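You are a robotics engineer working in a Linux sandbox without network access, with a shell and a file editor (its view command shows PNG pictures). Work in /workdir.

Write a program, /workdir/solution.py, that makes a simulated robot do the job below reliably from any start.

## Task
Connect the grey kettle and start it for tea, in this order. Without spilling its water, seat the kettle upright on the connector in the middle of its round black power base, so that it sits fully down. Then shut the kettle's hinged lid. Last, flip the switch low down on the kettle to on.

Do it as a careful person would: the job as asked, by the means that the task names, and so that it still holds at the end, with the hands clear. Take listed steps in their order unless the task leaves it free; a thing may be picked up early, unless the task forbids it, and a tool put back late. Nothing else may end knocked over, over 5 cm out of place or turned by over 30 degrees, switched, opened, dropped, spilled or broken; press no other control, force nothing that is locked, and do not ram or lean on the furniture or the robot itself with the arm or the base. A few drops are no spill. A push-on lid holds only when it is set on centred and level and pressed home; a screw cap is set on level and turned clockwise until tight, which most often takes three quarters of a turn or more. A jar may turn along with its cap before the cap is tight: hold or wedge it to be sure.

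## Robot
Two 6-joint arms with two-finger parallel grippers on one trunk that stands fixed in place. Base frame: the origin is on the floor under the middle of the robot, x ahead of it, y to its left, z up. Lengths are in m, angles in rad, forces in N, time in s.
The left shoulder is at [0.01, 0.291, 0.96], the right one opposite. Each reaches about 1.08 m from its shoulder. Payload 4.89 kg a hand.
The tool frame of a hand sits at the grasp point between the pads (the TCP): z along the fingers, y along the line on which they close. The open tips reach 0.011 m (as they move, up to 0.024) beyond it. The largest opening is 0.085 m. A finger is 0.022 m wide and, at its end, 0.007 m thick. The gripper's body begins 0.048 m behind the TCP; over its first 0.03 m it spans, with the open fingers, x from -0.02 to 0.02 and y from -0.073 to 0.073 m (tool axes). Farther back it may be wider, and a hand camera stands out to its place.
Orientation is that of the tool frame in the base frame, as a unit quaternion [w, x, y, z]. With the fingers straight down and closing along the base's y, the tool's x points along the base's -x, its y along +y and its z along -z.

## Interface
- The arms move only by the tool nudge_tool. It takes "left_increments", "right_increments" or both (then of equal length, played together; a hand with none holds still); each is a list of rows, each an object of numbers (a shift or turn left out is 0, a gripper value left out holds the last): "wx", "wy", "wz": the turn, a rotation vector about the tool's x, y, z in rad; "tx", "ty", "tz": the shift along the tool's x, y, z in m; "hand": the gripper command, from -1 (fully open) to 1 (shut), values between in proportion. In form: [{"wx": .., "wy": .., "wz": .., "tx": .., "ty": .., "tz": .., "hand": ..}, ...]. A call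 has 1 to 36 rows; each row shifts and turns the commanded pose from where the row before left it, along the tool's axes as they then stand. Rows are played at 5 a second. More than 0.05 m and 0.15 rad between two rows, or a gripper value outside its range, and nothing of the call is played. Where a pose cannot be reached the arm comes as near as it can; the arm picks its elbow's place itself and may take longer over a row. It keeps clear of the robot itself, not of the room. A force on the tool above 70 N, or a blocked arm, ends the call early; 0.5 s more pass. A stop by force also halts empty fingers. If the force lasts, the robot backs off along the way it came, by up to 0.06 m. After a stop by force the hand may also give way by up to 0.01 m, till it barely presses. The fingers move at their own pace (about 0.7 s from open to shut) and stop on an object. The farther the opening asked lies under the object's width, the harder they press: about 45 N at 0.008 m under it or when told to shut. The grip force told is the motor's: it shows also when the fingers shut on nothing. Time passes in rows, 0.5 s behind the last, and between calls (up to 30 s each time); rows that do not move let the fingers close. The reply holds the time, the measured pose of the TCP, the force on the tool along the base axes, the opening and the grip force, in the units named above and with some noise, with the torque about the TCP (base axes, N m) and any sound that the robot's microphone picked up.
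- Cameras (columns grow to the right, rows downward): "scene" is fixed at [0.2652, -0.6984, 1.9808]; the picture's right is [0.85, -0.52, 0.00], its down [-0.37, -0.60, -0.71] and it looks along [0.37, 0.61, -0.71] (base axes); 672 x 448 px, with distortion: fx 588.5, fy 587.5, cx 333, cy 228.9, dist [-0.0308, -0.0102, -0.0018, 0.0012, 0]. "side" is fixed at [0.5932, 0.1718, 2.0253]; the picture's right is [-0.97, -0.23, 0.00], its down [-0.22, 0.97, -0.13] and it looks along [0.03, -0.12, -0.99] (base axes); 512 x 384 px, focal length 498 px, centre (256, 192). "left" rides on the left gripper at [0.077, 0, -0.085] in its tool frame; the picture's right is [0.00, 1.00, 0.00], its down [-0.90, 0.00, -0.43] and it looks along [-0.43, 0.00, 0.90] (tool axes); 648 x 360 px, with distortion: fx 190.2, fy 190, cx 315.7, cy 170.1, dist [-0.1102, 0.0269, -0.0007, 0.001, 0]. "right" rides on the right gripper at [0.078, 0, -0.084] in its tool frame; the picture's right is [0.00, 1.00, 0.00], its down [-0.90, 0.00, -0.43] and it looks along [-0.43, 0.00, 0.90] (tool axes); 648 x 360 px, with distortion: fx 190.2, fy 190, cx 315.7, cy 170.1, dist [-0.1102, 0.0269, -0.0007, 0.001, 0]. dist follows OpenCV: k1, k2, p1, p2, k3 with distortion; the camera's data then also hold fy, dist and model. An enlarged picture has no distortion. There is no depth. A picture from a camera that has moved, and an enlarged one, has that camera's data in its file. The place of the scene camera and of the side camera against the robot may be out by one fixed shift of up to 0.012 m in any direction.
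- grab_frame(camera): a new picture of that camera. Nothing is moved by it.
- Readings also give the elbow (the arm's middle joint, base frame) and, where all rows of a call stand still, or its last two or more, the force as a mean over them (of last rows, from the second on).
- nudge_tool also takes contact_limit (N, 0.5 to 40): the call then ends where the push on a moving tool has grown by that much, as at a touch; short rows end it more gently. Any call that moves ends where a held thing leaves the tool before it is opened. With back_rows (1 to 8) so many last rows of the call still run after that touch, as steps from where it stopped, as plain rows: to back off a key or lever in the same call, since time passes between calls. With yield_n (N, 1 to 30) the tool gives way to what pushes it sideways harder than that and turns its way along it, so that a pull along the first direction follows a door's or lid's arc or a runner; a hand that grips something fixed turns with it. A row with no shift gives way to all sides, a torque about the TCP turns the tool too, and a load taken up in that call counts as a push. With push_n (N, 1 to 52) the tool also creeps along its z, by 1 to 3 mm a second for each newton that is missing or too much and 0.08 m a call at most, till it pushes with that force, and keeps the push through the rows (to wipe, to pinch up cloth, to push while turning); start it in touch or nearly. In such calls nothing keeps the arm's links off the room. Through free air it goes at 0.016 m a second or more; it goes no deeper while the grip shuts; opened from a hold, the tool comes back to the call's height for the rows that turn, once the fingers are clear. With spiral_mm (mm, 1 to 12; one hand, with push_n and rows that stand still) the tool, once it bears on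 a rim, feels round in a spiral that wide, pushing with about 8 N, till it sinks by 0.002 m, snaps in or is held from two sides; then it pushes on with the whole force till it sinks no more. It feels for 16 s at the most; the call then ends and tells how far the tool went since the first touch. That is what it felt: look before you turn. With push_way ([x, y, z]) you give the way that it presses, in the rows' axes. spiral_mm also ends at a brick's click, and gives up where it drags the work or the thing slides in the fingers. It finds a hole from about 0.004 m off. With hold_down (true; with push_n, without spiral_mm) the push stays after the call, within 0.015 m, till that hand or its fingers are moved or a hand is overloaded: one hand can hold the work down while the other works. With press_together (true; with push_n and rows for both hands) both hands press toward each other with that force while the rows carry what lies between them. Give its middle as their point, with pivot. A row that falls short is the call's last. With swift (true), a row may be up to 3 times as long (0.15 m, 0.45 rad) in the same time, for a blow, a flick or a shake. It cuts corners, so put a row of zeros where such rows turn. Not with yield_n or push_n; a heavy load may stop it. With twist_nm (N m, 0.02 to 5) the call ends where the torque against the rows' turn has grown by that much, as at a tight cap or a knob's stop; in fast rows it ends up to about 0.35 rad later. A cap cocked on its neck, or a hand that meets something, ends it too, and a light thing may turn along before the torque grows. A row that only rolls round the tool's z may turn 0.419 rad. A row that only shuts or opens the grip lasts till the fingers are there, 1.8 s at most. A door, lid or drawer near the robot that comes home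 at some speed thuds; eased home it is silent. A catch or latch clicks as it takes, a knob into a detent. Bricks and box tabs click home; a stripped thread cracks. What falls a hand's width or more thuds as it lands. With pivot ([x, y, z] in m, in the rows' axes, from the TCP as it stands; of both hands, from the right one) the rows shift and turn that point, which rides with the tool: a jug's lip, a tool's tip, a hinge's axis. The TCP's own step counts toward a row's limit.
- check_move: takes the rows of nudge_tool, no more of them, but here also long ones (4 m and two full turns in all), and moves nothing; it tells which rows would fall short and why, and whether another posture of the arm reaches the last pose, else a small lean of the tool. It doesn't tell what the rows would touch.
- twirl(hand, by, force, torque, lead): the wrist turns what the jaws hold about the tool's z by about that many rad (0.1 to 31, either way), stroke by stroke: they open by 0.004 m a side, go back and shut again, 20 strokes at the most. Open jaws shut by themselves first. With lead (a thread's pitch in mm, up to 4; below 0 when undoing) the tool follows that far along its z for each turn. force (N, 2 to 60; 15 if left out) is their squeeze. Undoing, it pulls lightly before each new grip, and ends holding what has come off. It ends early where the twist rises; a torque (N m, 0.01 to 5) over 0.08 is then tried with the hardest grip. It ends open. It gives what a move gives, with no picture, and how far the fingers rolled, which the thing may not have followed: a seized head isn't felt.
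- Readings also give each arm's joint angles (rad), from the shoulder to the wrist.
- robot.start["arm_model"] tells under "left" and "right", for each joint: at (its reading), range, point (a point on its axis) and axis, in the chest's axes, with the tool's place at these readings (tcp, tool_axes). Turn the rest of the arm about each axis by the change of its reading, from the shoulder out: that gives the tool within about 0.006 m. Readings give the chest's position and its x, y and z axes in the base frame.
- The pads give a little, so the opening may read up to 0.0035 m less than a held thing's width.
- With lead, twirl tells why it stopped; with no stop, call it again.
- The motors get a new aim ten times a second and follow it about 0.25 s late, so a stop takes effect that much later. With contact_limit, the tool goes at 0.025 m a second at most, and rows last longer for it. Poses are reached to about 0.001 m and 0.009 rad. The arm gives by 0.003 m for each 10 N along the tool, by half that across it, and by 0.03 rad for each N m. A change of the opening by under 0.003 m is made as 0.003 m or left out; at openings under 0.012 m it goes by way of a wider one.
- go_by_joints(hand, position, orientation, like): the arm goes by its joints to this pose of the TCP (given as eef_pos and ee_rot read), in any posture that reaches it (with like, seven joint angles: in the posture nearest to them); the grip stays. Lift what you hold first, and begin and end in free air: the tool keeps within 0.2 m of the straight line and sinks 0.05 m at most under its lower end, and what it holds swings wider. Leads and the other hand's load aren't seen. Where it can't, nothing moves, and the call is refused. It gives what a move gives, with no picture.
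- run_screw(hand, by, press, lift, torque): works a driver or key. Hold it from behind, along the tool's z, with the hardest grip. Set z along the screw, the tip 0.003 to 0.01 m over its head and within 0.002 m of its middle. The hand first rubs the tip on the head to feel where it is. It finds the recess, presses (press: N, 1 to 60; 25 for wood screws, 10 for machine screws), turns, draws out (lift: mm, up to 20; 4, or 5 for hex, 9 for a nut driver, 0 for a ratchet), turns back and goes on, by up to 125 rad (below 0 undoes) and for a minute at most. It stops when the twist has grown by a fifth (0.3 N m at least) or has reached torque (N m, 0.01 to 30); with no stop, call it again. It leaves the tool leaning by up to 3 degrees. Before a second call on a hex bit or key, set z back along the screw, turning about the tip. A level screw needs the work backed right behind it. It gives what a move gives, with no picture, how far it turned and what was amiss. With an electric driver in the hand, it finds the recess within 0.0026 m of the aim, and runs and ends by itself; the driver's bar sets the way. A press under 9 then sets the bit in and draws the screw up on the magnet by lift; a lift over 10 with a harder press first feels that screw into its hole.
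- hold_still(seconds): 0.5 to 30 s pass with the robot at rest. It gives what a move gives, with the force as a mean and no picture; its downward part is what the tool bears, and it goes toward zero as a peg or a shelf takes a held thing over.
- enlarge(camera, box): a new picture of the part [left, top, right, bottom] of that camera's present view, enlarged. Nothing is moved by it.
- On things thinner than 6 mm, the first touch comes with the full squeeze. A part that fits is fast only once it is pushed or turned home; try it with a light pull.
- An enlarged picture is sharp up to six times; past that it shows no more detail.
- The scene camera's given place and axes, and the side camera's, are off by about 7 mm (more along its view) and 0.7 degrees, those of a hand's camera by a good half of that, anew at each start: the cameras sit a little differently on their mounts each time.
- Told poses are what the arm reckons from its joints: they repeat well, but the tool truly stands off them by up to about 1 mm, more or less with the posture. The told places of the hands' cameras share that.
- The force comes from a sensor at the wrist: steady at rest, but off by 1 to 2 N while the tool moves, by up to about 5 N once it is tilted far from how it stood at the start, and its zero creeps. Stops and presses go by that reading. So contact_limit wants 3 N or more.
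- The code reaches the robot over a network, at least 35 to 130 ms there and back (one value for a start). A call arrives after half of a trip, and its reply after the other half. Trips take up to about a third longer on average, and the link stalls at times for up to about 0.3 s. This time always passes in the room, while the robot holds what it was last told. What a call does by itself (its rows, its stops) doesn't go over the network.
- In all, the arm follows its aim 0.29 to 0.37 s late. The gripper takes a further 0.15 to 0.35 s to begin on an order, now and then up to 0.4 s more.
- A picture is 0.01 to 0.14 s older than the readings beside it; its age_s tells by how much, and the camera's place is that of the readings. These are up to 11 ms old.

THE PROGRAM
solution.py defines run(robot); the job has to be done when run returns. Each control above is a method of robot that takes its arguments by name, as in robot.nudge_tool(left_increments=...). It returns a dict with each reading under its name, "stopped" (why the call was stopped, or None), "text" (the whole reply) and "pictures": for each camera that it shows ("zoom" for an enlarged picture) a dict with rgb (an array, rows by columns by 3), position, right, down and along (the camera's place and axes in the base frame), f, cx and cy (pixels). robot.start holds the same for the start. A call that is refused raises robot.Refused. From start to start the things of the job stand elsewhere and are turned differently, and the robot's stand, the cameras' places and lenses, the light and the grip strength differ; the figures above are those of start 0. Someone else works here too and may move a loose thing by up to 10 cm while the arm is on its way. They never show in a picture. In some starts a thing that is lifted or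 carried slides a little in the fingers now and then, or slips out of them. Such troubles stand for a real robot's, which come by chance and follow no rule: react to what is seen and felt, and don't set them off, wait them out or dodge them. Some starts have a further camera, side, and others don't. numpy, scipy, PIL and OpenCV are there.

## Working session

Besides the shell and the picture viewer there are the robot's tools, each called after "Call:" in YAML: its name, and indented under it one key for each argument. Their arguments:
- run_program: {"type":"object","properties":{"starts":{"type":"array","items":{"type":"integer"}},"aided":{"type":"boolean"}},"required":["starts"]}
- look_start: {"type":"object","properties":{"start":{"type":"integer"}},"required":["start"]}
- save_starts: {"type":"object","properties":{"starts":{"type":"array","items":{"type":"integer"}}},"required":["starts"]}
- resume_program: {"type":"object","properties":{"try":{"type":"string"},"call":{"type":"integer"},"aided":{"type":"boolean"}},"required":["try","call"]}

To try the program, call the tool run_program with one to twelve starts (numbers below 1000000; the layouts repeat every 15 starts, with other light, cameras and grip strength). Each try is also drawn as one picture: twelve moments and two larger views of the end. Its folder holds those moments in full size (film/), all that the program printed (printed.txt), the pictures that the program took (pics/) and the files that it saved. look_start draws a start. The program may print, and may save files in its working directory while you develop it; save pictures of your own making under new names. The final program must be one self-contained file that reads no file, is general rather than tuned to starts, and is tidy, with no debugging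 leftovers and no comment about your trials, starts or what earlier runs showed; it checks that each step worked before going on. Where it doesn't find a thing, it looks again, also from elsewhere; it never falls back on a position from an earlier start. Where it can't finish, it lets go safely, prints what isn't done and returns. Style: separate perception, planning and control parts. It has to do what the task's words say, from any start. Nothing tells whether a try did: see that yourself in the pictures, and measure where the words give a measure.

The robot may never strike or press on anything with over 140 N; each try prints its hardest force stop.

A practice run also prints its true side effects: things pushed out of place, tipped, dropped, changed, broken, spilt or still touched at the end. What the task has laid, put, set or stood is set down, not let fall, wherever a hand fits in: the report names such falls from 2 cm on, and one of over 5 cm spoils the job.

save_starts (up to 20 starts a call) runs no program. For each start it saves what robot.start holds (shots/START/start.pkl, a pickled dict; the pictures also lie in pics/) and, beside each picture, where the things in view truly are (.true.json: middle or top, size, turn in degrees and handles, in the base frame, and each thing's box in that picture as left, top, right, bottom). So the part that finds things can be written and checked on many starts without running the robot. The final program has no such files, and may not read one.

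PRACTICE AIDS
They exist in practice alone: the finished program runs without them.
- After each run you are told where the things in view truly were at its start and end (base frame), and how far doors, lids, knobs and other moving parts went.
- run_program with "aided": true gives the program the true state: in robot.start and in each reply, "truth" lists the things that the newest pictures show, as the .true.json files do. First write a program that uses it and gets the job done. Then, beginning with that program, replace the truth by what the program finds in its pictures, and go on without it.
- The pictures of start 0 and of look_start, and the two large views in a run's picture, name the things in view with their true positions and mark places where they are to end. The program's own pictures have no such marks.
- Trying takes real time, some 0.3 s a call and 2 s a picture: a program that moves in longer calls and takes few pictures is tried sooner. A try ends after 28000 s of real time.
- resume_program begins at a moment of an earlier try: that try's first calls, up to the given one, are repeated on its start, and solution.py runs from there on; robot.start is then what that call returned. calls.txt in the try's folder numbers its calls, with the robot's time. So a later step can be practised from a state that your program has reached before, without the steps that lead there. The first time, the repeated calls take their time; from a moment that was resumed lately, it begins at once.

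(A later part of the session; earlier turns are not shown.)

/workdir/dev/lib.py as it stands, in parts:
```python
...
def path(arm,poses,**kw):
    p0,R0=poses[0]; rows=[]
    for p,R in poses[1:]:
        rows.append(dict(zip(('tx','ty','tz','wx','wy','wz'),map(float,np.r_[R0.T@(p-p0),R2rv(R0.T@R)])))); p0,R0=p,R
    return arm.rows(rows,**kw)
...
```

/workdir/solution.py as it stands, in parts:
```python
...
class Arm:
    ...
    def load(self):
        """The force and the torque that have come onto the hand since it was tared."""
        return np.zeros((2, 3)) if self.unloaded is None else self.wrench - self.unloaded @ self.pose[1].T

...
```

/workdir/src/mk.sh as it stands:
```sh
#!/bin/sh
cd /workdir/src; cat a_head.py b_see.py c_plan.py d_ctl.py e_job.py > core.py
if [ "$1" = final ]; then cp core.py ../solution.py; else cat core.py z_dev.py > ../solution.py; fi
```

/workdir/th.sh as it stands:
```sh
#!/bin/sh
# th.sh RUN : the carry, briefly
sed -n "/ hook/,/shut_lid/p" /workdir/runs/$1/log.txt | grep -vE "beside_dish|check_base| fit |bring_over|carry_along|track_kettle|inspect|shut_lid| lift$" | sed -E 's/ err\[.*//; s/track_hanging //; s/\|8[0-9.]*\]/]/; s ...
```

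Call:
run_program:
  starts: [312,313,314,315,316,317,318,319,320,321,322,323]

```text
start 312: the program ran to its end; ended at 301 s after 169 calls; force stops 0; side effects: none; picture: runs/043_start312/film.png
truly, at the start (base frame, m): kettle middle [0.62, 0.19, 0.998], turned -7.0 degrees; kettle base middle [1.05, 0.24, 0.911], turned -67.0 degrees; kettle lid middle [0.642, 0.188, 1.156], turned to 82.0 degrees (shut 0.0, open 82.0); kettle switch middle [0.633, 0.091, 0.922], turned to 0.0 degrees (shut 0.0, open 14.0)
truly, at the end (base frame, m): kettle middle [1.034, 0.216, 1.014], turned -126.0 degrees; kettle base middle [1.05, 0.24, 0.911], turned -67.0 degrees; kettle lid middle [1.051, 0.238, 1.115], turned to -0.0 degrees (shut 0.0, open 82.0); kettle switch middle [0.943, 0.252, 0.929], turned to 14.0 degrees (shut 0.0, open 14.0)
truly, parts that move: kettle lid turns from 0 (shut) to 82 (open) degrees: 82 at the start, -0 to 82 on the way, -0 at the end; kettle switch turns from 0 (shut) to 14 (open) degrees: 0 at the start, 0 to 14 on the way, 14 at the end; toaster lever slides from 0 (shut) to 76 (open) mm: -0 at the start, -0 to -0 on the way, -0 at the end; toaster browning dial turns from 0 (shut) to 250 (open) degrees: 100 at the start, 100 to 100 on the way, 100 at the end; sandwich press lid turns from 0 (shut) to 100 (open) degrees: -0 at the start, -0 to -0 on the way, -0 at the end; sandwich press switch turns from -7 (shut) to 7 (open) degrees: -7 at the start, -7 to -7 on the way, -7 at the end; toaster cancel button slides from 0 (shut) to 2 (open) mm: -0 at the start, -0 to -0 on the way, -0 at the end
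The kettle is seated, shut and on.

start 313: the program ran to its end; ended at 286 s after 168 calls; force stops 0; side effects: none; picture: runs/043_start313/film.png
truly, at the start (base frame, m): kettle middle [0.529, -0.048, 0.998], turned 61.0 degrees; kettle base middle [0.925, 0.19, 0.911], turned 66.0 degrees; kettle lid middle [0.539, -0.028, 1.156], turned to 82.0 degrees (shut 0.0, open 82.0); kettle switch middle [0.625, -0.073, 0.922], turned to 0.0 degrees (shut 0.0, open 14.0)
truly, at the end (base frame, m): kettle middle [0.902, 0.172, 1.014], turned -145.0 degrees; kettle base middle [0.926, 0.19, 0.911], turned 65.0 degrees; kettle lid middle [0.925, 0.188, 1.115], turned to -0.0 degrees (shut 0.0, open 82.0); kettle switch middle [0.828, 0.237, 0.929], turned to 14.0 degrees (shut 0.0, open 14.0)
truly, parts that move: kettle lid turns from 0 (shut) to 82 (open) degrees: 82 at the start, -0 to 82 on the way, -0 at the end; kettle switch turns from 0 (shut) to 14 (open) degrees: 0 at the start, 0 to 14 on the way, 14 at the end; toaster lever slides from 0 (shut) to 76 (open) mm: -0 at the start, -0 to -0 on the way, -0 at the end; sandwich press lid turns from 0 (shut) to 100 (open) degrees: -0 at the start, -0 to -0 on the way, -0 at the end; sandwich press switch turns from -7 (shut) to 7 (open) degrees: -7 at the start, -7 to -7 on the way, -7 at the end; top drawer slides from 0 (shut) to 475 (open) mm: 0 at the start, 0 to 0 on the way, 0 at the end; kitchen scale tare button slides from 0 (shut) to 2 (open) mm: -0 at the start, -0 to -0 on the way, -0 at the end; toaster browning dial turns from 0 (shut) to 250 (open) degrees: 100 at the start, 100 to 100 on the way, 100 at the end
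The kettle is seated, shut and on.

start 314: the program ran to its end; ended at 267 s after 159 calls; force stops 0; side effects: none; picture: runs/043_start314/film.png
truly, at the start (base frame, m): kettle middle [0.552, 0.118, 0.998], turned -121.0 degrees; kettle base middle [0.91, 0.262, 0.911], turned 6.0 degrees; kettle lid middle [0.541, 0.099, 1.156], turned to 82.0 degrees (shut 0.0, open 82.0); kettle switch middle [0.457, 0.147, 0.922], turned to 0.0 degrees (shut 0.0, open 14.0); toaster browning dial middle [0.702, 0.45, 0.938], turned to 100.0 degrees (shut 0.0, open 250.0)
truly, at the end (base frame, m): kettle middle [0.896, 0.235, 1.014], turned -125.0 degrees; kettle base middle [0.91, 0.262, 0.911], turned 6.0 degrees; kettle lid middle [0.912, 0.258, 1.115], turned to -0.0 degrees (shut 0.0, open 82.0); kettle switch middle [0.804, 0.27, 0.929], turned to 14.0 degrees (shut 0.0, open 14.0)
truly, parts that move: kettle lid turns from 0 (shut) to 82 (open) degrees: 82 at the start, -0 to 82 on the way, -0 at the end; kettle switch turns from 0 (shut) to 14 (open) degrees: 0 at the start, 0 to 14 on the way, 14 at the end; toaster browning dial turns from 0 (shut) to 250 (open) degrees: 100 at the start, 100 to 100 on the way, 100 at the end; toaster lever slides from 0 (shut) to 76 (open) mm: -0 at the start, -0 to -0 on the way, -0 at the end; sandwich press lid turns from 0 (shut) to 100 (open) degrees: -0 at the start, -0 to -0 on the way, -0 at the end; sandwich press switch turns from -7 (shut) to 7 (open) degrees: -7 at the start, -7 to -7 on the way, -7 at the end; toaster cancel button slides from 0 (shut) to 2 (open) mm: -0 at the start, -0 to -0 on the way, -0 at the end; top drawer slides from 0 (shut) to 475 (open) mm: 0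 at the start, 0 to 0 on the way, 0 at the end
The kettle is seated, shut and on.

start 315: the program ran to its end; ended at 605 s after 425 calls; force stops 0; side effects: none; picture: runs/043_start315/film.png
truly, at the start (base frame, m): kettle middle [0.604, -0.012, 0.998], turned 163.0 degrees; kettle base middle [0.974, 0.189, 0.911], turned 50.0 degrees; kettle lid middle [0.583, -0.006, 1.156], turned to 82.0 degrees (shut 0.0, open 82.0); kettle switch middle [0.609, 0.087, 0.922], turned to 0.0 degrees (shut 0.0, open 14.0)
truly, at the end (base frame, m): kettle middle [0.956, 0.174, 1.014], turned -143.0 degrees; kettle base middle [0.98, 0.192, 0.911], turned 42.0 degrees; kettle lid middle [0.978, 0.19, 1.115], turned to -0.0 degrees (shut 0.0, open 82.0); kettle switch middle [0.88, 0.237, 0.929], turned to 14.0 degrees (shut 0.0, open 14.0)
truly, parts that move: kettle lid turns from 0 (shut) to 82 (open) degrees: 82 at the start, -0 to 82 on the way, -0 at the end; kettle switch turns from 0 (shut) to 14 (open) degrees: 0 at the start, 0 to 14 on the way, 14 at the end; sandwich press switch turns from -7 (shut) to 7 (open) degrees: -7 at the start, -7 to -7 on the way, -7 at the end; sandwich press lid turns from 0 (shut) to 100 (open) degrees: -0 at the start, -0 to -0 on the way, -0 at the end; top drawer slides from 0 (shut) to 475 (open) mm: 0 at the start, 0 to 0 on the way, 0 at the end; kitchen scale tare button slides from 0 (shut) to 2 (open) mm: -0 at the start, -0 to -0 on the way, -0 at the end; toaster lever slides from 0 (shut) to 76 (open) mm: -0 at the start, -0 to -0 on the way, -0 at the end; toaster browning dial turns from 0 (shut) to 250 (open) degrees: 100 at the start, 100 to 100 on the way, 100 at the end
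Setback: the kettle did not go down into the base
The kettle is seated, shut and on.

start 316: the program ran to its end; ended at 301 s after 170 calls; force stops 0; side effects: none; picture: runs/043_start316/film.png
truly, at the start (base frame, m): kettle middle [0.494, 0.09, 0.998], turned 8.0 degrees; kettle base middle [0.987, 0.232, 0.911], turned -108.0 degrees; kettle lid middle [0.516, 0.094, 1.156], turned to 82.0 degrees (shut 0.0, open 82.0); kettle switch middle [0.531, -0.002, 0.922], turned to 0.0 degrees (shut 0.0, open 14.0)
truly, at the end (base frame, m): kettle middle [0.968, 0.206, 1.014], turned -128.0 degrees; kettle base middle [0.987, 0.232, 0.911], turned -108.0 degrees; kettle lid middle [0.986, 0.228, 1.115], turned to -0.0 degrees (shut 0.0, open 82.0); kettle switch middle [0.879, 0.247, 0.929], turned to 14.0 degrees (shut 0.0, open 14.0)
truly, parts that move: kettle lid turns from 0 (shut) to 82 (open) degrees: 82 at the start, -0 to 82 on the way, -0 at the end; kettle switch turns from 0 (shut) to 14 (open) degrees: 0 at the start, 0 to 14 on the way, 14 at the end; toaster lever slides from 0 (shut) to 76 (open) mm: -0 at the start, -0 to -0 on the way, -0 at the end; sandwich press lid turns from 0 (shut) to 100 (open) degrees: -0 at the start, -0 to -0 on the way, -0 at the end; sandwich press switch turns from -7 (shut) to 7 (open) degrees: -7 at the start, -7 to -7 on the way, -7 at the end; toaster browning dial turns from 0 (shut) to 250 (open) degrees: 100 at the start, 100 to 100 on the way, 100 at the end; top drawer slides from 0 (shut) to 475 (open) mm: 0 at the start, 0 to 0 on the way, 0 at the end; toaster cancel button slides from 0 (shut) to 2 (open) mm: -0 at the start, -0 to -0 on the way, -0 at the end
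The kettle is seated, shut and on.

start 317: the program ran to its end; ended at 277 s after 163 calls; force stops 0; side effects: none; picture: runs/043_start317/film.png
truly, at the start (base frame, m): kettle middle [0.579, 0.176, 0.998], turned -19.0 degrees; kettle base middle [0.925, 0.19, 0.911], turned 64.0 degrees; kettle lid middle [0.6, 0.17, 1.156], turned to 82.0 degrees (shut 0.0, open 82.0); kettle switch middle [0.569, 0.077, 0.922], turned to 0.0 degrees (shut 0.0, open 14.0)
truly, at the end (base frame, m): kettle middle [0.9, 0.17, 1.014], turned -143.0 degrees; kettle base middle [0.926, 0.19, 0.911], turned 64.0 degrees; kettle lid middle [0.923, 0.187, 1.115], turned to -0.0 degrees (shut 0.0, open 82.0); kettle switch middle [0.824, 0.233, 0.929], turned to 14.0 degrees (shut 0.0, open 14.0)
truly, parts that move: kettle lid turns from 0 (shut) to 82 (open) degrees: 82 at the start, -0 to 82 on the way, -0 at the end; kettle switch turns from 0 (shut) to 14 (open) degrees: 0 at the start, 0 to 14 on the way, 14 at the end; toaster lever slides from 0 (shut) to 76 (open) mm: -0 at the start, -0 to -0 on the way, -0 at the end; sandwich press lid turns from 0 (shut) to 100 (open) degrees: -0 at the start, -0 to -0 on the way, -0 at the end; sandwich press switch turns from -7 (shut) to 7 (open) degrees: -7 at the start, -7 to -7 on the way, -7 at the end; toaster browning dial turns from 0 (shut) to 250 (open) degrees: 100 at the start, 100 to 100 on the way, 100 at the end; toaster cancel button slides from 0 (shut) to 2 (open) mm: -0 at the start, -0 to -0 on the way, -0 at the end
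The kettle is seated, shut and on.

start 318: the program ran to its end; ended at 272 s after 158 calls; force stops 0; side effects: none; picture: runs/043_start318/film.png
truly, at the start (base frame, m): kettle middle [0.514, 0.128, 0.998], turned -25.0 degrees; kettle base middle [0.769, 0.212, 0.911], turned -96.0 degrees; kettle lid middle [0.534, 0.119, 1.156], turned to 82.0 degrees (shut 0.0, open 82.0); kettle switch middle [0.494, 0.03, 0.922], turned to 0.0 degrees (shut 0.0, open 14.0)
truly, at the end (base frame, m): kettle middle [0.744, 0.191, 1.014], turned -138.0 degrees; kettle base middle [0.769, 0.212, 0.911], turned -96.0 degrees; kettle lid middle [0.765, 0.209, 1.115], turned to -0.0 degrees (shut 0.0, open 82.0); kettle switch middle [0.663, 0.247, 0.929], turned to 14.0 degrees (shut 0.0, open 14.0)
truly, parts that move: kettle lid turns from 0 (shut) to 82 (open) degrees: 82 at the start, -0 to 82 on the way, -0 at the end; kettle switch turns from 0 (shut) to 14 (open) degrees: 0 at the start, 0 to 14 on the way, 14 at the end; toaster lever slides from 0 (shut) to 76 (open) mm: -0 at the start, -0 to -0 on the way, -0 at the end; sandwich press lid turns from 0 (shut) to 100 (open) degrees: -0 at the start, -0 to -0 on the way, -0 at the end; sandwich press switch turns from -7 (shut) to 7 (open) degrees: -7 at the start, -7 to -7 on the way, -7 at the end; toaster browning dial turns from 0 (shut) to 250 (open) degrees: 100 at the start, 100 to 100 on the way, 100 at the end; top drawer slides from 0 (shut) to 475 (open) mm: 0 at the start, 0 to 0 on the way, 0 at the end; toaster cancel button slides from 0 (shut) to 2 (open) mm: -0 at the start, -0 to -0 on the way, -0 at the end
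The kettle is seated, shut and on.

start 319: the program ran to its end; ended at 278 s after 164 calls; force stops 0; side effects: none; picture: runs/043_start319/film.png
truly, at the start (base frame, m): kettle middle [0.482, 0.145, 0.998], turned -53.0 degrees; kettle base middle [0.935, 0.232, 0.911], turned 69.0 degrees; kettle lid middle [0.496, 0.128, 1.156], turned to 82.0 degrees (shut 0.0, open 82.0); kettle switch middle [0.42, 0.067, 0.922], turned to 0.0 degrees (shut 0.0, open 14.0)
truly, at the end (base frame, m): kettle middle [0.916, 0.208, 1.014], turned -128.0 degrees; kettle base middle [0.935, 0.232, 0.911], turned 69.0 degrees; kettle lid middle [0.934, 0.23, 1.115], turned to -0.0 degrees (shut 0.0, open 82.0); kettle switch middle [0.826, 0.249, 0.929], turned to 14.0 degrees (shut 0.0, open 14.0)
truly, parts that move: kettle lid turns from 0 (shut) to 82 (open) degrees: 82 at the start, -0 to 82 on the way, -0 at the end; kettle switch turns from 0 (shut) to 14 (open) degrees: 0 at the start, 0 to 14 on the way, 14 at the end; toaster lever slides from 0 (shut) to 76 (open) mm: -0 at the start, -0 to -0 on the way, -0 at the end; sandwich press lid turns from 0 (shut) to 100 (open) degrees: -0 at the start, -0 to -0 on the way, -0 at the end; sandwich press switch turns from -7 (shut) to 7 (open) degrees: -7 at the start, -7 to -7 on the way, -7 at the end; toaster browning dial turns from 0 (shut) to 250 (open) degrees: 100 at the start, 100 to 100 on the way, 100 at the end; toaster cancel button slides from 0 (shut) to 2 (open) mm: -0 at the start, -0 to -0 on the way, -0 at the end
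The kettle is seated, shut and on.

start 320: the program ran to its end; ended at 284 s after 163 calls; force stops 0; side effects: none; picture: runs/043_start320/film.png
truly, at the start (base frame, m): kettle middle [0.438, 0.077, 0.998], turned 120.0 degrees; kettle base middle [0.87, 0.305, 0.911], turned -180.0 degrees; kettle lid middle [0.427, 0.096, 1.156], turned to 82.0 degrees (shut 0.0, open 82.0); kettle switch middle [0.51, 0.146, 0.922], turned to 0.0 degrees (shut 0.0, open 14.0)
truly, at the end (base frame, m): kettle middle [0.853, 0.281, 1.014], turned -126.0 degrees; kettle base middle [0.87, 0.305, 0.911], turned -180.0 degrees; kettle lid middle [0.87, 0.303, 1.115], turned to -0.0 degrees (shut 0.0, open 82.0); kettle switch middle [0.762, 0.319, 0.929], turned to 14.0 degrees (shut 0.0, open 14.0)
truly, parts that move: kettle lid turns from 0 (shut) to 82 (open) degrees: 82 at the start, -0 to 82 on the way, -0 at the end; kettle switch turns from 0 (shut) to 14 (open) degrees: 0 at the start, 0 to 14 on the way, 14 at the end; sandwich press lid turns from 0 (shut) to 100 (open) degrees: -0 at the start, -0 to -0 on the way, -0 at the end; top drawer slides from 0 (shut) to 475 (open) mm: 0 at the start, 0 to 0 on the way, 0 at the end; sandwich press switch turns from -7 (shut) to 7 (open) degrees: -7 at the start, -7 to -7 on the way, -7 at the end; toaster lever slides from 0 (shut) to 76 (open) mm: -0 at the start, -0 to -0 on the way, -0 at the end; toaster browning dial turns from 0 (shut) to 250 (open) degrees: 100 at the start, 100 to 100 on the way, 100 at the end; kitchen scale tare button slides from 0 (shut) to 2 (open) mm: -0 at the start, -0 to -0 on the way, -0 at the end
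The kettle is seated, shut and on.

start 321: the program ran to its end; ended at 283 s after 164 calls; force stops 0; side effects: none; picture: runs/043_start321/film.png
truly, at the start (base frame, m): kettle middle [0.489, 0.04, 0.998], turned -38.0 degrees; kettle base middle [0.867, 0.251, 0.911], turned -116.0 degrees; kettle lid middle [0.506, 0.027, 1.156], turned to 82.0 degrees (shut 0.0, open 82.0); kettle switch middle [0.449, -0.051, 0.922], turned to 0.0 degrees (shut 0.0, open 14.0)
truly, at the end (base frame, m): kettle middle [0.848, 0.228, 1.014], turned -126.0 degrees; kettle base middle [0.867, 0.251, 0.911], turned -116.0 degrees; kettle lid middle [0.865, 0.25, 1.115], turned to -0.0 degrees (shut 0.0, open 82.0); kettle switch middle [0.757, 0.265, 0.929], turned to 14.0 degrees (shut 0.0, open 14.0)
truly, parts that move: kettle lid turns from 0 (shut) to 82 (open) degrees: 82 at the start, -0 to 82 on the way, -0 at the end; kettle switch turns from 0 (shut) to 14 (open) degrees: 0 at the start, 0 to 14 on the way, 14 at the end; toaster lever slides from 0 (shut) to 76 (open) mm: -0 at the start, -0 to -0 on the way, -0 at the end; sandwich press switch turns from -7 (shut) to 7 (open) degrees: -7 at the start, -7 to -7 on the way, -7 at the end; sandwich press lid turns from 0 (shut) to 100 (open) degrees: -0 at the start, -0 to -0 on the way, -0 at the end; top drawer slides from 0 (shut) to 475 (open) mm: 0 at the start, 0 to 0 on the way, 0 at the end; toaster browning dial turns from 0 (shut) to 250 (open) degrees: 100 at the start, 100 to 100 on the way, 100 at the end; toaster cancel button slides from 0 (shut) to 2 (open) mm: -0 at the start, -0 to -0 on the way, -0 at the end
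The kettle is seated, shut and on.

start 322: the program ran to its end; ended at 336 s after 228 calls; force stops 0; side effects: none; picture: runs/043_start322/film.png
truly, at the start (base frame, m): kettle middle [0.475, 0.04, 0.998], turned -86.0 degrees; kettle base middle [0.95, 0.255, 0.911], turned 96.0 degrees; kettle lid middle [0.477, 0.018, 1.156], turned to 82.0 degrees (shut 0.0, open 82.0); kettle switch middle [0.38, 0.009, 0.922], turned to 0.0 degrees (shut 0.0, open 14.0)
truly, at the end (base frame, m): kettle middle [0.937, 0.227, 1.014], turned -125.0 degrees; kettle base middle [0.959, 0.257, 0.911], turned 91.0 degrees; kettle lid middle [0.954, 0.25, 1.115], turned to -0.0 degrees (shut 0.0, open 82.0); kettle switch middle [0.845, 0.263, 0.929], turned to 14.0 degrees (shut 0.0, open 14.0)
truly, parts that move: kettle lid turns from 0 (shut) to 82 (open) degrees: 82 at the start, -0 to 82 on the way, -0 at the end; kettle switch turns from 0 (shut) to 14 (open) degrees: 0 at the start, 0 to 14 on the way, 14 at the end; toaster lever slides from 0 (shut) to 76 (open) mm: -0 at the start, -0 to -0 on the way, -0 at the end; sandwich press switch turns from -7 (shut) to 7 (open) degrees: -7 at the start, -7 to -7 on the way, -7 at the end; sandwich press lid turns from 0 (shut) to 100 (open) degrees: -0 at the start, -0 to -0 on the way, -0 at the end; kitchen scale tare button slides from 0 (shut) to 2 (open) mm: -0 at the start, -0 to -0 on the way, -0 at the end; top drawer slides from 0 (shut) to 475 (open) mm: 0 at the start, 0 to 0 on the way, 0 at the end; toaster browning dial turns from 0 (shut) to 250 (open) degrees: 100 at the start, 100 to 100 on the way, 100 at the end
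The kettle is seated, shut and on.

start 323: the program ran to its end; ended at 303 s after 179 calls; force stops 0; side effects: none; picture: runs/043_start323/film.png
truly, at the start (base frame, m): kettle middle [0.558, -0.051, 0.998], turned 130.0 degrees; kettle base middle [1.004, 0.243, 0.911], turned -36.0 degrees; kettle lid middle [0.543, -0.034, 1.156], turned to 82.0 degrees (shut 0.0, open 82.0); kettle switch middle [0.617, 0.029, 0.922], turned to 0.0 degrees (shut 0.0, open 14.0)
truly, at the end (base frame, m): kettle middle [0.986, 0.218, 1.014], turned -130.0 degrees; kettle base middle [1.004, 0.243, 0.911], turned -36.0 degrees; kettle lid middle [1.004, 0.239, 1.115], turned to -0.0 degrees (shut 0.0, open 82.0); kettle switch middle [0.897, 0.261, 0.929], turned to 14.0 degrees (shut 0.0, open 14.0)
truly, parts that move: kettle lid turns from 0 (shut) to 82 (open) degrees: 82 at the start, -0 to 82 on the way, -0 at the end; kettle switch turns from 0 (shut) to 14 (open) degrees: 0 at the start, 0 to 14 on the way, 14 at the end; sandwich press switch turns from -7 (shut) to 7 (open) degrees: -7 at the start, -7 to -7 on the way, -7 at the end; sandwich press lid turns from 0 (shut) to 100 (open) degrees: -0 at the start, -0 to -0 on the way, -0 at the end; top drawer slides from 0 (shut) to 475 (open) mm: 0 at the start, 0 to 0 on the way, 0 at the end; toaster lever slides from 0 (shut) to 76 (open) mm: -0 at the start, -0 to -0 on the way, -0 at the end; toaster browning dial turns from 0 (shut) to 250 (open) degrees: 100 at the start, 100 to 100 on the way, 100 at the end; tripod leg turns from 0 (shut) to 26 (open) degrees: -0 at the start, -0 to -0 on the way, -0 at the end
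The kettle is seated, shut and on.
```

View /workdir/runs/043_start315/film.png

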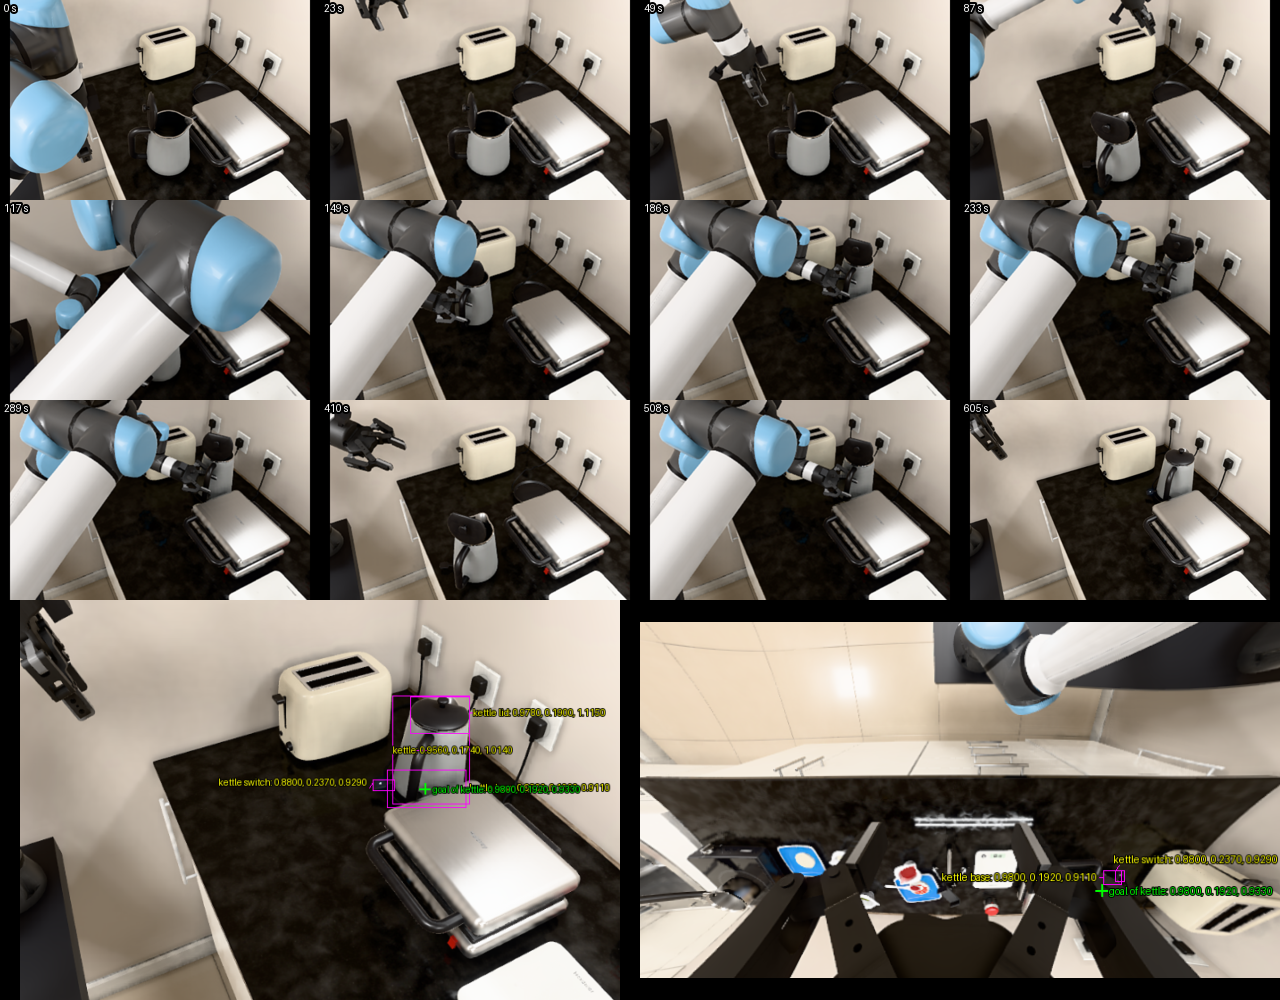

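```bash
cd /workdir; cp solution.py final_v2.py; python - <<'E'
import json,glob,os
o=[]
for f in sorted(glob.glob('runs/043_start315/pics/*_zoom.json')):
    j=json.load(open(f)); o.append('%s:%.2f'%(os.path.basename(f)[:3],j['position'][2]))
print(' '.join(o))
E
cat runs/043_start315/printed.txt; ls runs/043_start315
```

```text
005:1.39 009:1.41 013:1.37 017:1.43 020:1.44 026:1.40 030:1.42 036:1.31 040:1.19 051:1.31 054:1.39 058:1.41 062:1.33 064:1.33 072:1.13 082:1.10 084:1.42 087:1.13 090:1.42 093:1.13 095:1.42 099:1.13 101:1.42 105:1.13 107:1.42 112:1.13 114:1.41 116:1.41 120:1.14 122:1.41 125:1.14 127:1.41 131:1.14 133:1.41 148:1.12 150:1.41 153:1.13 155:1.41 159:1.14 161:1.41 164:1.14 166:1.41 169:1.13 171:1.41 175:1.13 177:1.41 186:1.12 188:1.41 191:1.14 193:1.41 196:1.14 198:1.41 202:1.14 204:1.41 207:1.13 209:1.41 212:1.13 214:1.41 223:1.12 225:1.41 228:1.14 230:1.41 234:1.14 236:1.41 250:1.12 252:1.41 255:1.14 257:1.41 260:1.14 262:1.41 266:1.14 268:1.41 271:1.14 273:1.41 276:1.14 279:1.41 282:1.13 284:1.41 288:1.12 290:1.42 294:1.13 296:1.42 299:1.13 301:1.42 315:1.10 317:1.42 327:1.44 330:1.43 334:1.38 337:1.39 340:1.41 343:1.33 345:1.33 352:1.13 361:1.13 363:1.42 366:1.12 368:1.42 371:1.12 373:1.42 376:1.12 378:1.42 382:1.12 384:1.42 388:1.12 390:1.41 392:1.41 395:1.14 397:1.41 400:1.14 403:1.41 406:1.14 408:1.41 421:1.12 424:1.41 434:1.43 437:1.25 445:1.43 448:1.25 455:1.43 458:1.26 465:1.43 468:1.26
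Setback: the kettle did not go down into the base
The kettle is seated, shut and on.
calls.txt
film
film.png
pics
printed.txt
solution.py
```

```bash
cd /workdir/src; ./mk.sh; cd ..; python - <<'E'
import json
for n in (131,148,153,159,175,186,212,223,250,406,421):
    print(n,[round(v*1e3,1) for v in json.load(open('runs/043_start315/pics/%03d_zoom.json'%n))['position']])
E
```

```text
131 [799.0, 153.1, 1142.8]
148 [796.7, 152.0, 1117.9]
153 [798.6, 152.9, 1134.4]
159 [799.6, 153.4, 1143.0]
175 [798.6, 152.8, 1132.0]
186 [796.9, 152.1, 1118.3]
212 [798.7, 152.9, 1132.0]
223 [796.6, 150.7, 1117.8]
250 [796.6, 150.6, 1118.3]
406 [802.3, 149.4, 1140.4]
421 [801.3, 148.8, 1116.0]
```

Call:
run_program:
  starts: [315]
  aided: true

```text
start 315: the program ran to its end; ended at 278 s after 163 calls; force stops 0; side effects: none; picture: runs/044_start315/film.png
truly, at the start (base frame, m): kettle middle [0.604, -0.012, 0.998], turned 163.0 degrees; kettle base middle [0.974, 0.189, 0.911], turned 50.0 degrees; kettle lid middle [0.583, -0.006, 1.156], turned to 82.0 degrees (shut 0.0, open 82.0); kettle switch middle [0.609, 0.087, 0.922], turned to 0.0 degrees (shut 0.0, open 14.0)
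truly, at the end (base frame, m): kettle middle [0.949, 0.172, 1.014], turned -143.0 degrees; kettle base middle [0.98, 0.194, 0.911], turned 43.0 degrees; kettle lid middle [0.972, 0.189, 1.115], turned to -0.0 degrees (shut 0.0, open 82.0); kettle switch middle [0.873, 0.235, 0.929], turned to 14.0 degrees (shut 0.0, open 14.0)
truly, parts that move: kettle lid turns from 0 (shut) to 82 (open) degrees: 82 at the start, -0 to 82 on the way, -0 at the end; kettle switch turns from 0 (shut) to 14 (open) degrees: 0 at the start, 0 to 14 on the way, 14 at the end; sandwich press switch turns from -7 (shut) to 7 (open) degrees: -7 at the start, -7 to -7 on the way, -7 at the end; sandwich press lid turns from 0 (shut) to 100 (open) degrees: -0 at the start, -0 to -0 on the way, -0 at the end; top drawer slides from 0 (shut) to 475 (open) mm: 0 at the start, 0 to 0 on the way, 0 at the end; kitchen scale tare button slides from 0 (shut) to 2 (open) mm: -0 at the start, -0 to -0 on the way, -0 at the end; toaster lever slides from 0 (shut) to 76 (open) mm: -0 at the start, -0 to -0 on the way, -0 at the end; toaster browning dial turns from 0 (shut) to 250 (open) degrees: 100 at the start, 100 to 100 on the way, 100 at the end
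The kettle is seated, shut and on.
```

```bash
cd /workdir; ./th.sh 044_start315 | tail -8; grep -h track_hanging runs/044_start315/log.txt | tail -2 | sed 's/.*err/err/'; cd src; cat > t_off.py <<'E'
import pickle,glob,numpy as np
o=[]
for f in sorted(glob.glob('/workdir/runs/0[234]*/data.pkl')):
    try: D=pickle.load(open(f,'rb')); d=D[-1]
    except Exception: continue
    if isinstance(d,dict) and d.get('truth') is not None and d.get('base') is not None and d.get('tag')=='inspect':
        e=(d['truth'][:2]-d['base'][:2])*1e3; n=f.split('/')[-2]
        o.append((round(float(np.hypot(*e)),1),n[:3]+':L%d'%(int(n[9:])%15),e.round().astype(int).tolist(),round(d['truth'][2]*1e3)))
o.sort(reverse=True); print(len(o)); print(o[:22]); print([x[0] for x in o])
E
python t_off.py
```

```text
163 [875 190 940|-145 0.5 0.0] q0.74 tw0.6 bz-12 mz-8 w13 Fz-13 o51 b[974 189]
170 [972 191 939|-144 0.5 0.4] q0.78 tw0.8 bz-12 mz-8 w13 Fz-13 o50 b[980 194]
170 lower_into_dish
185 stop: 3 the held thing left the tool F [1.9, -0.1, -2.4]
187 [974 192 918|-143 0.5 -0.3] q0.78 tw1.4 bz-12 mz-7 w0.4 Fz1 o50 b[980 194]
187 let_go
188 stop: 1 the held thing left the tool F [0.3, -1.4, -2.9]
201 left at [974 191 915|-143 0.2 0.2]
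err[0.2 0.2 2.7|-0.7 0.3 -0.3|0.2]
err[0.6 0.8 2.3|-0.6 0.5 -0.4|0.2]
57
[(6.6, '044:L0', [-6, -3], 916), (6.3, '036:L0', [-6, -3], 916), (6.0, '039:L0', [-6, -2], 916), (5.9, '041:L10', [-4, -4], 916), (5.8, '041:L0', [-5, -3], 916), (5.8, '040:L7', [-5, -3], 916), (5.8, '039:L7', [-5, -3], 916), (5.7, '029:L0', [-5, -2], 916), (5.4, '040:L0', [-5, -2], 916), (5.4, '035:L0', [-5, -3], 916), (5.4, '028:L7', [-4, -3], 916), (5.3, '040:L10', [-3, -5], 916), (5.2, '033:L7', [-3, -4], 916), (5.1, '042:L10', [-5, -2], 916), (5.1, '040:L10', [-2, -5], 916), (5.0, '041:L7', [-4, -3], 916), (4.9, '042:L0', [-2, -5], 916), (4.7, '033:L0', [-4, -2], 916), (4.7, '030:L7', [-3, -4], 916), (4.6, '030:L10', [3, -3], 916), (4.5, '030:L10', [-3, -4], 916), (4.4, '040:L6', [4, 0], 916)]
[6.6, 6.3, 6.0, 5.9, 5.8, 5.8, 5.8, 5.7, 5.4, 5.4, 5.4, 5.3, 5.2, 5.1, 5.1, 5.0, 4.9, 4.7, 4.7, 4.6, 4.5, 4.4, 4.3, 4.1, 3.9, 3.7, 3.4, 3.4, 3.4, 3.2, 3.0, 3.0, 2.7, 2.7, 2.7, 2.5, 2.4, 2.4, 2.2, 2.1, 2.0, 2.0, 1.8, 1.7, 1.6, 1.6, 1.5, 1.4, 1.4, 1.3, 1.1, 1.1, 1.1, 1.0, 0.9, 0.9, 0.8]
```

```bash
cd /workdir; cp final_v2.py solution.py; cmp solution.py src/core.py && echo same
```

```text
same
```

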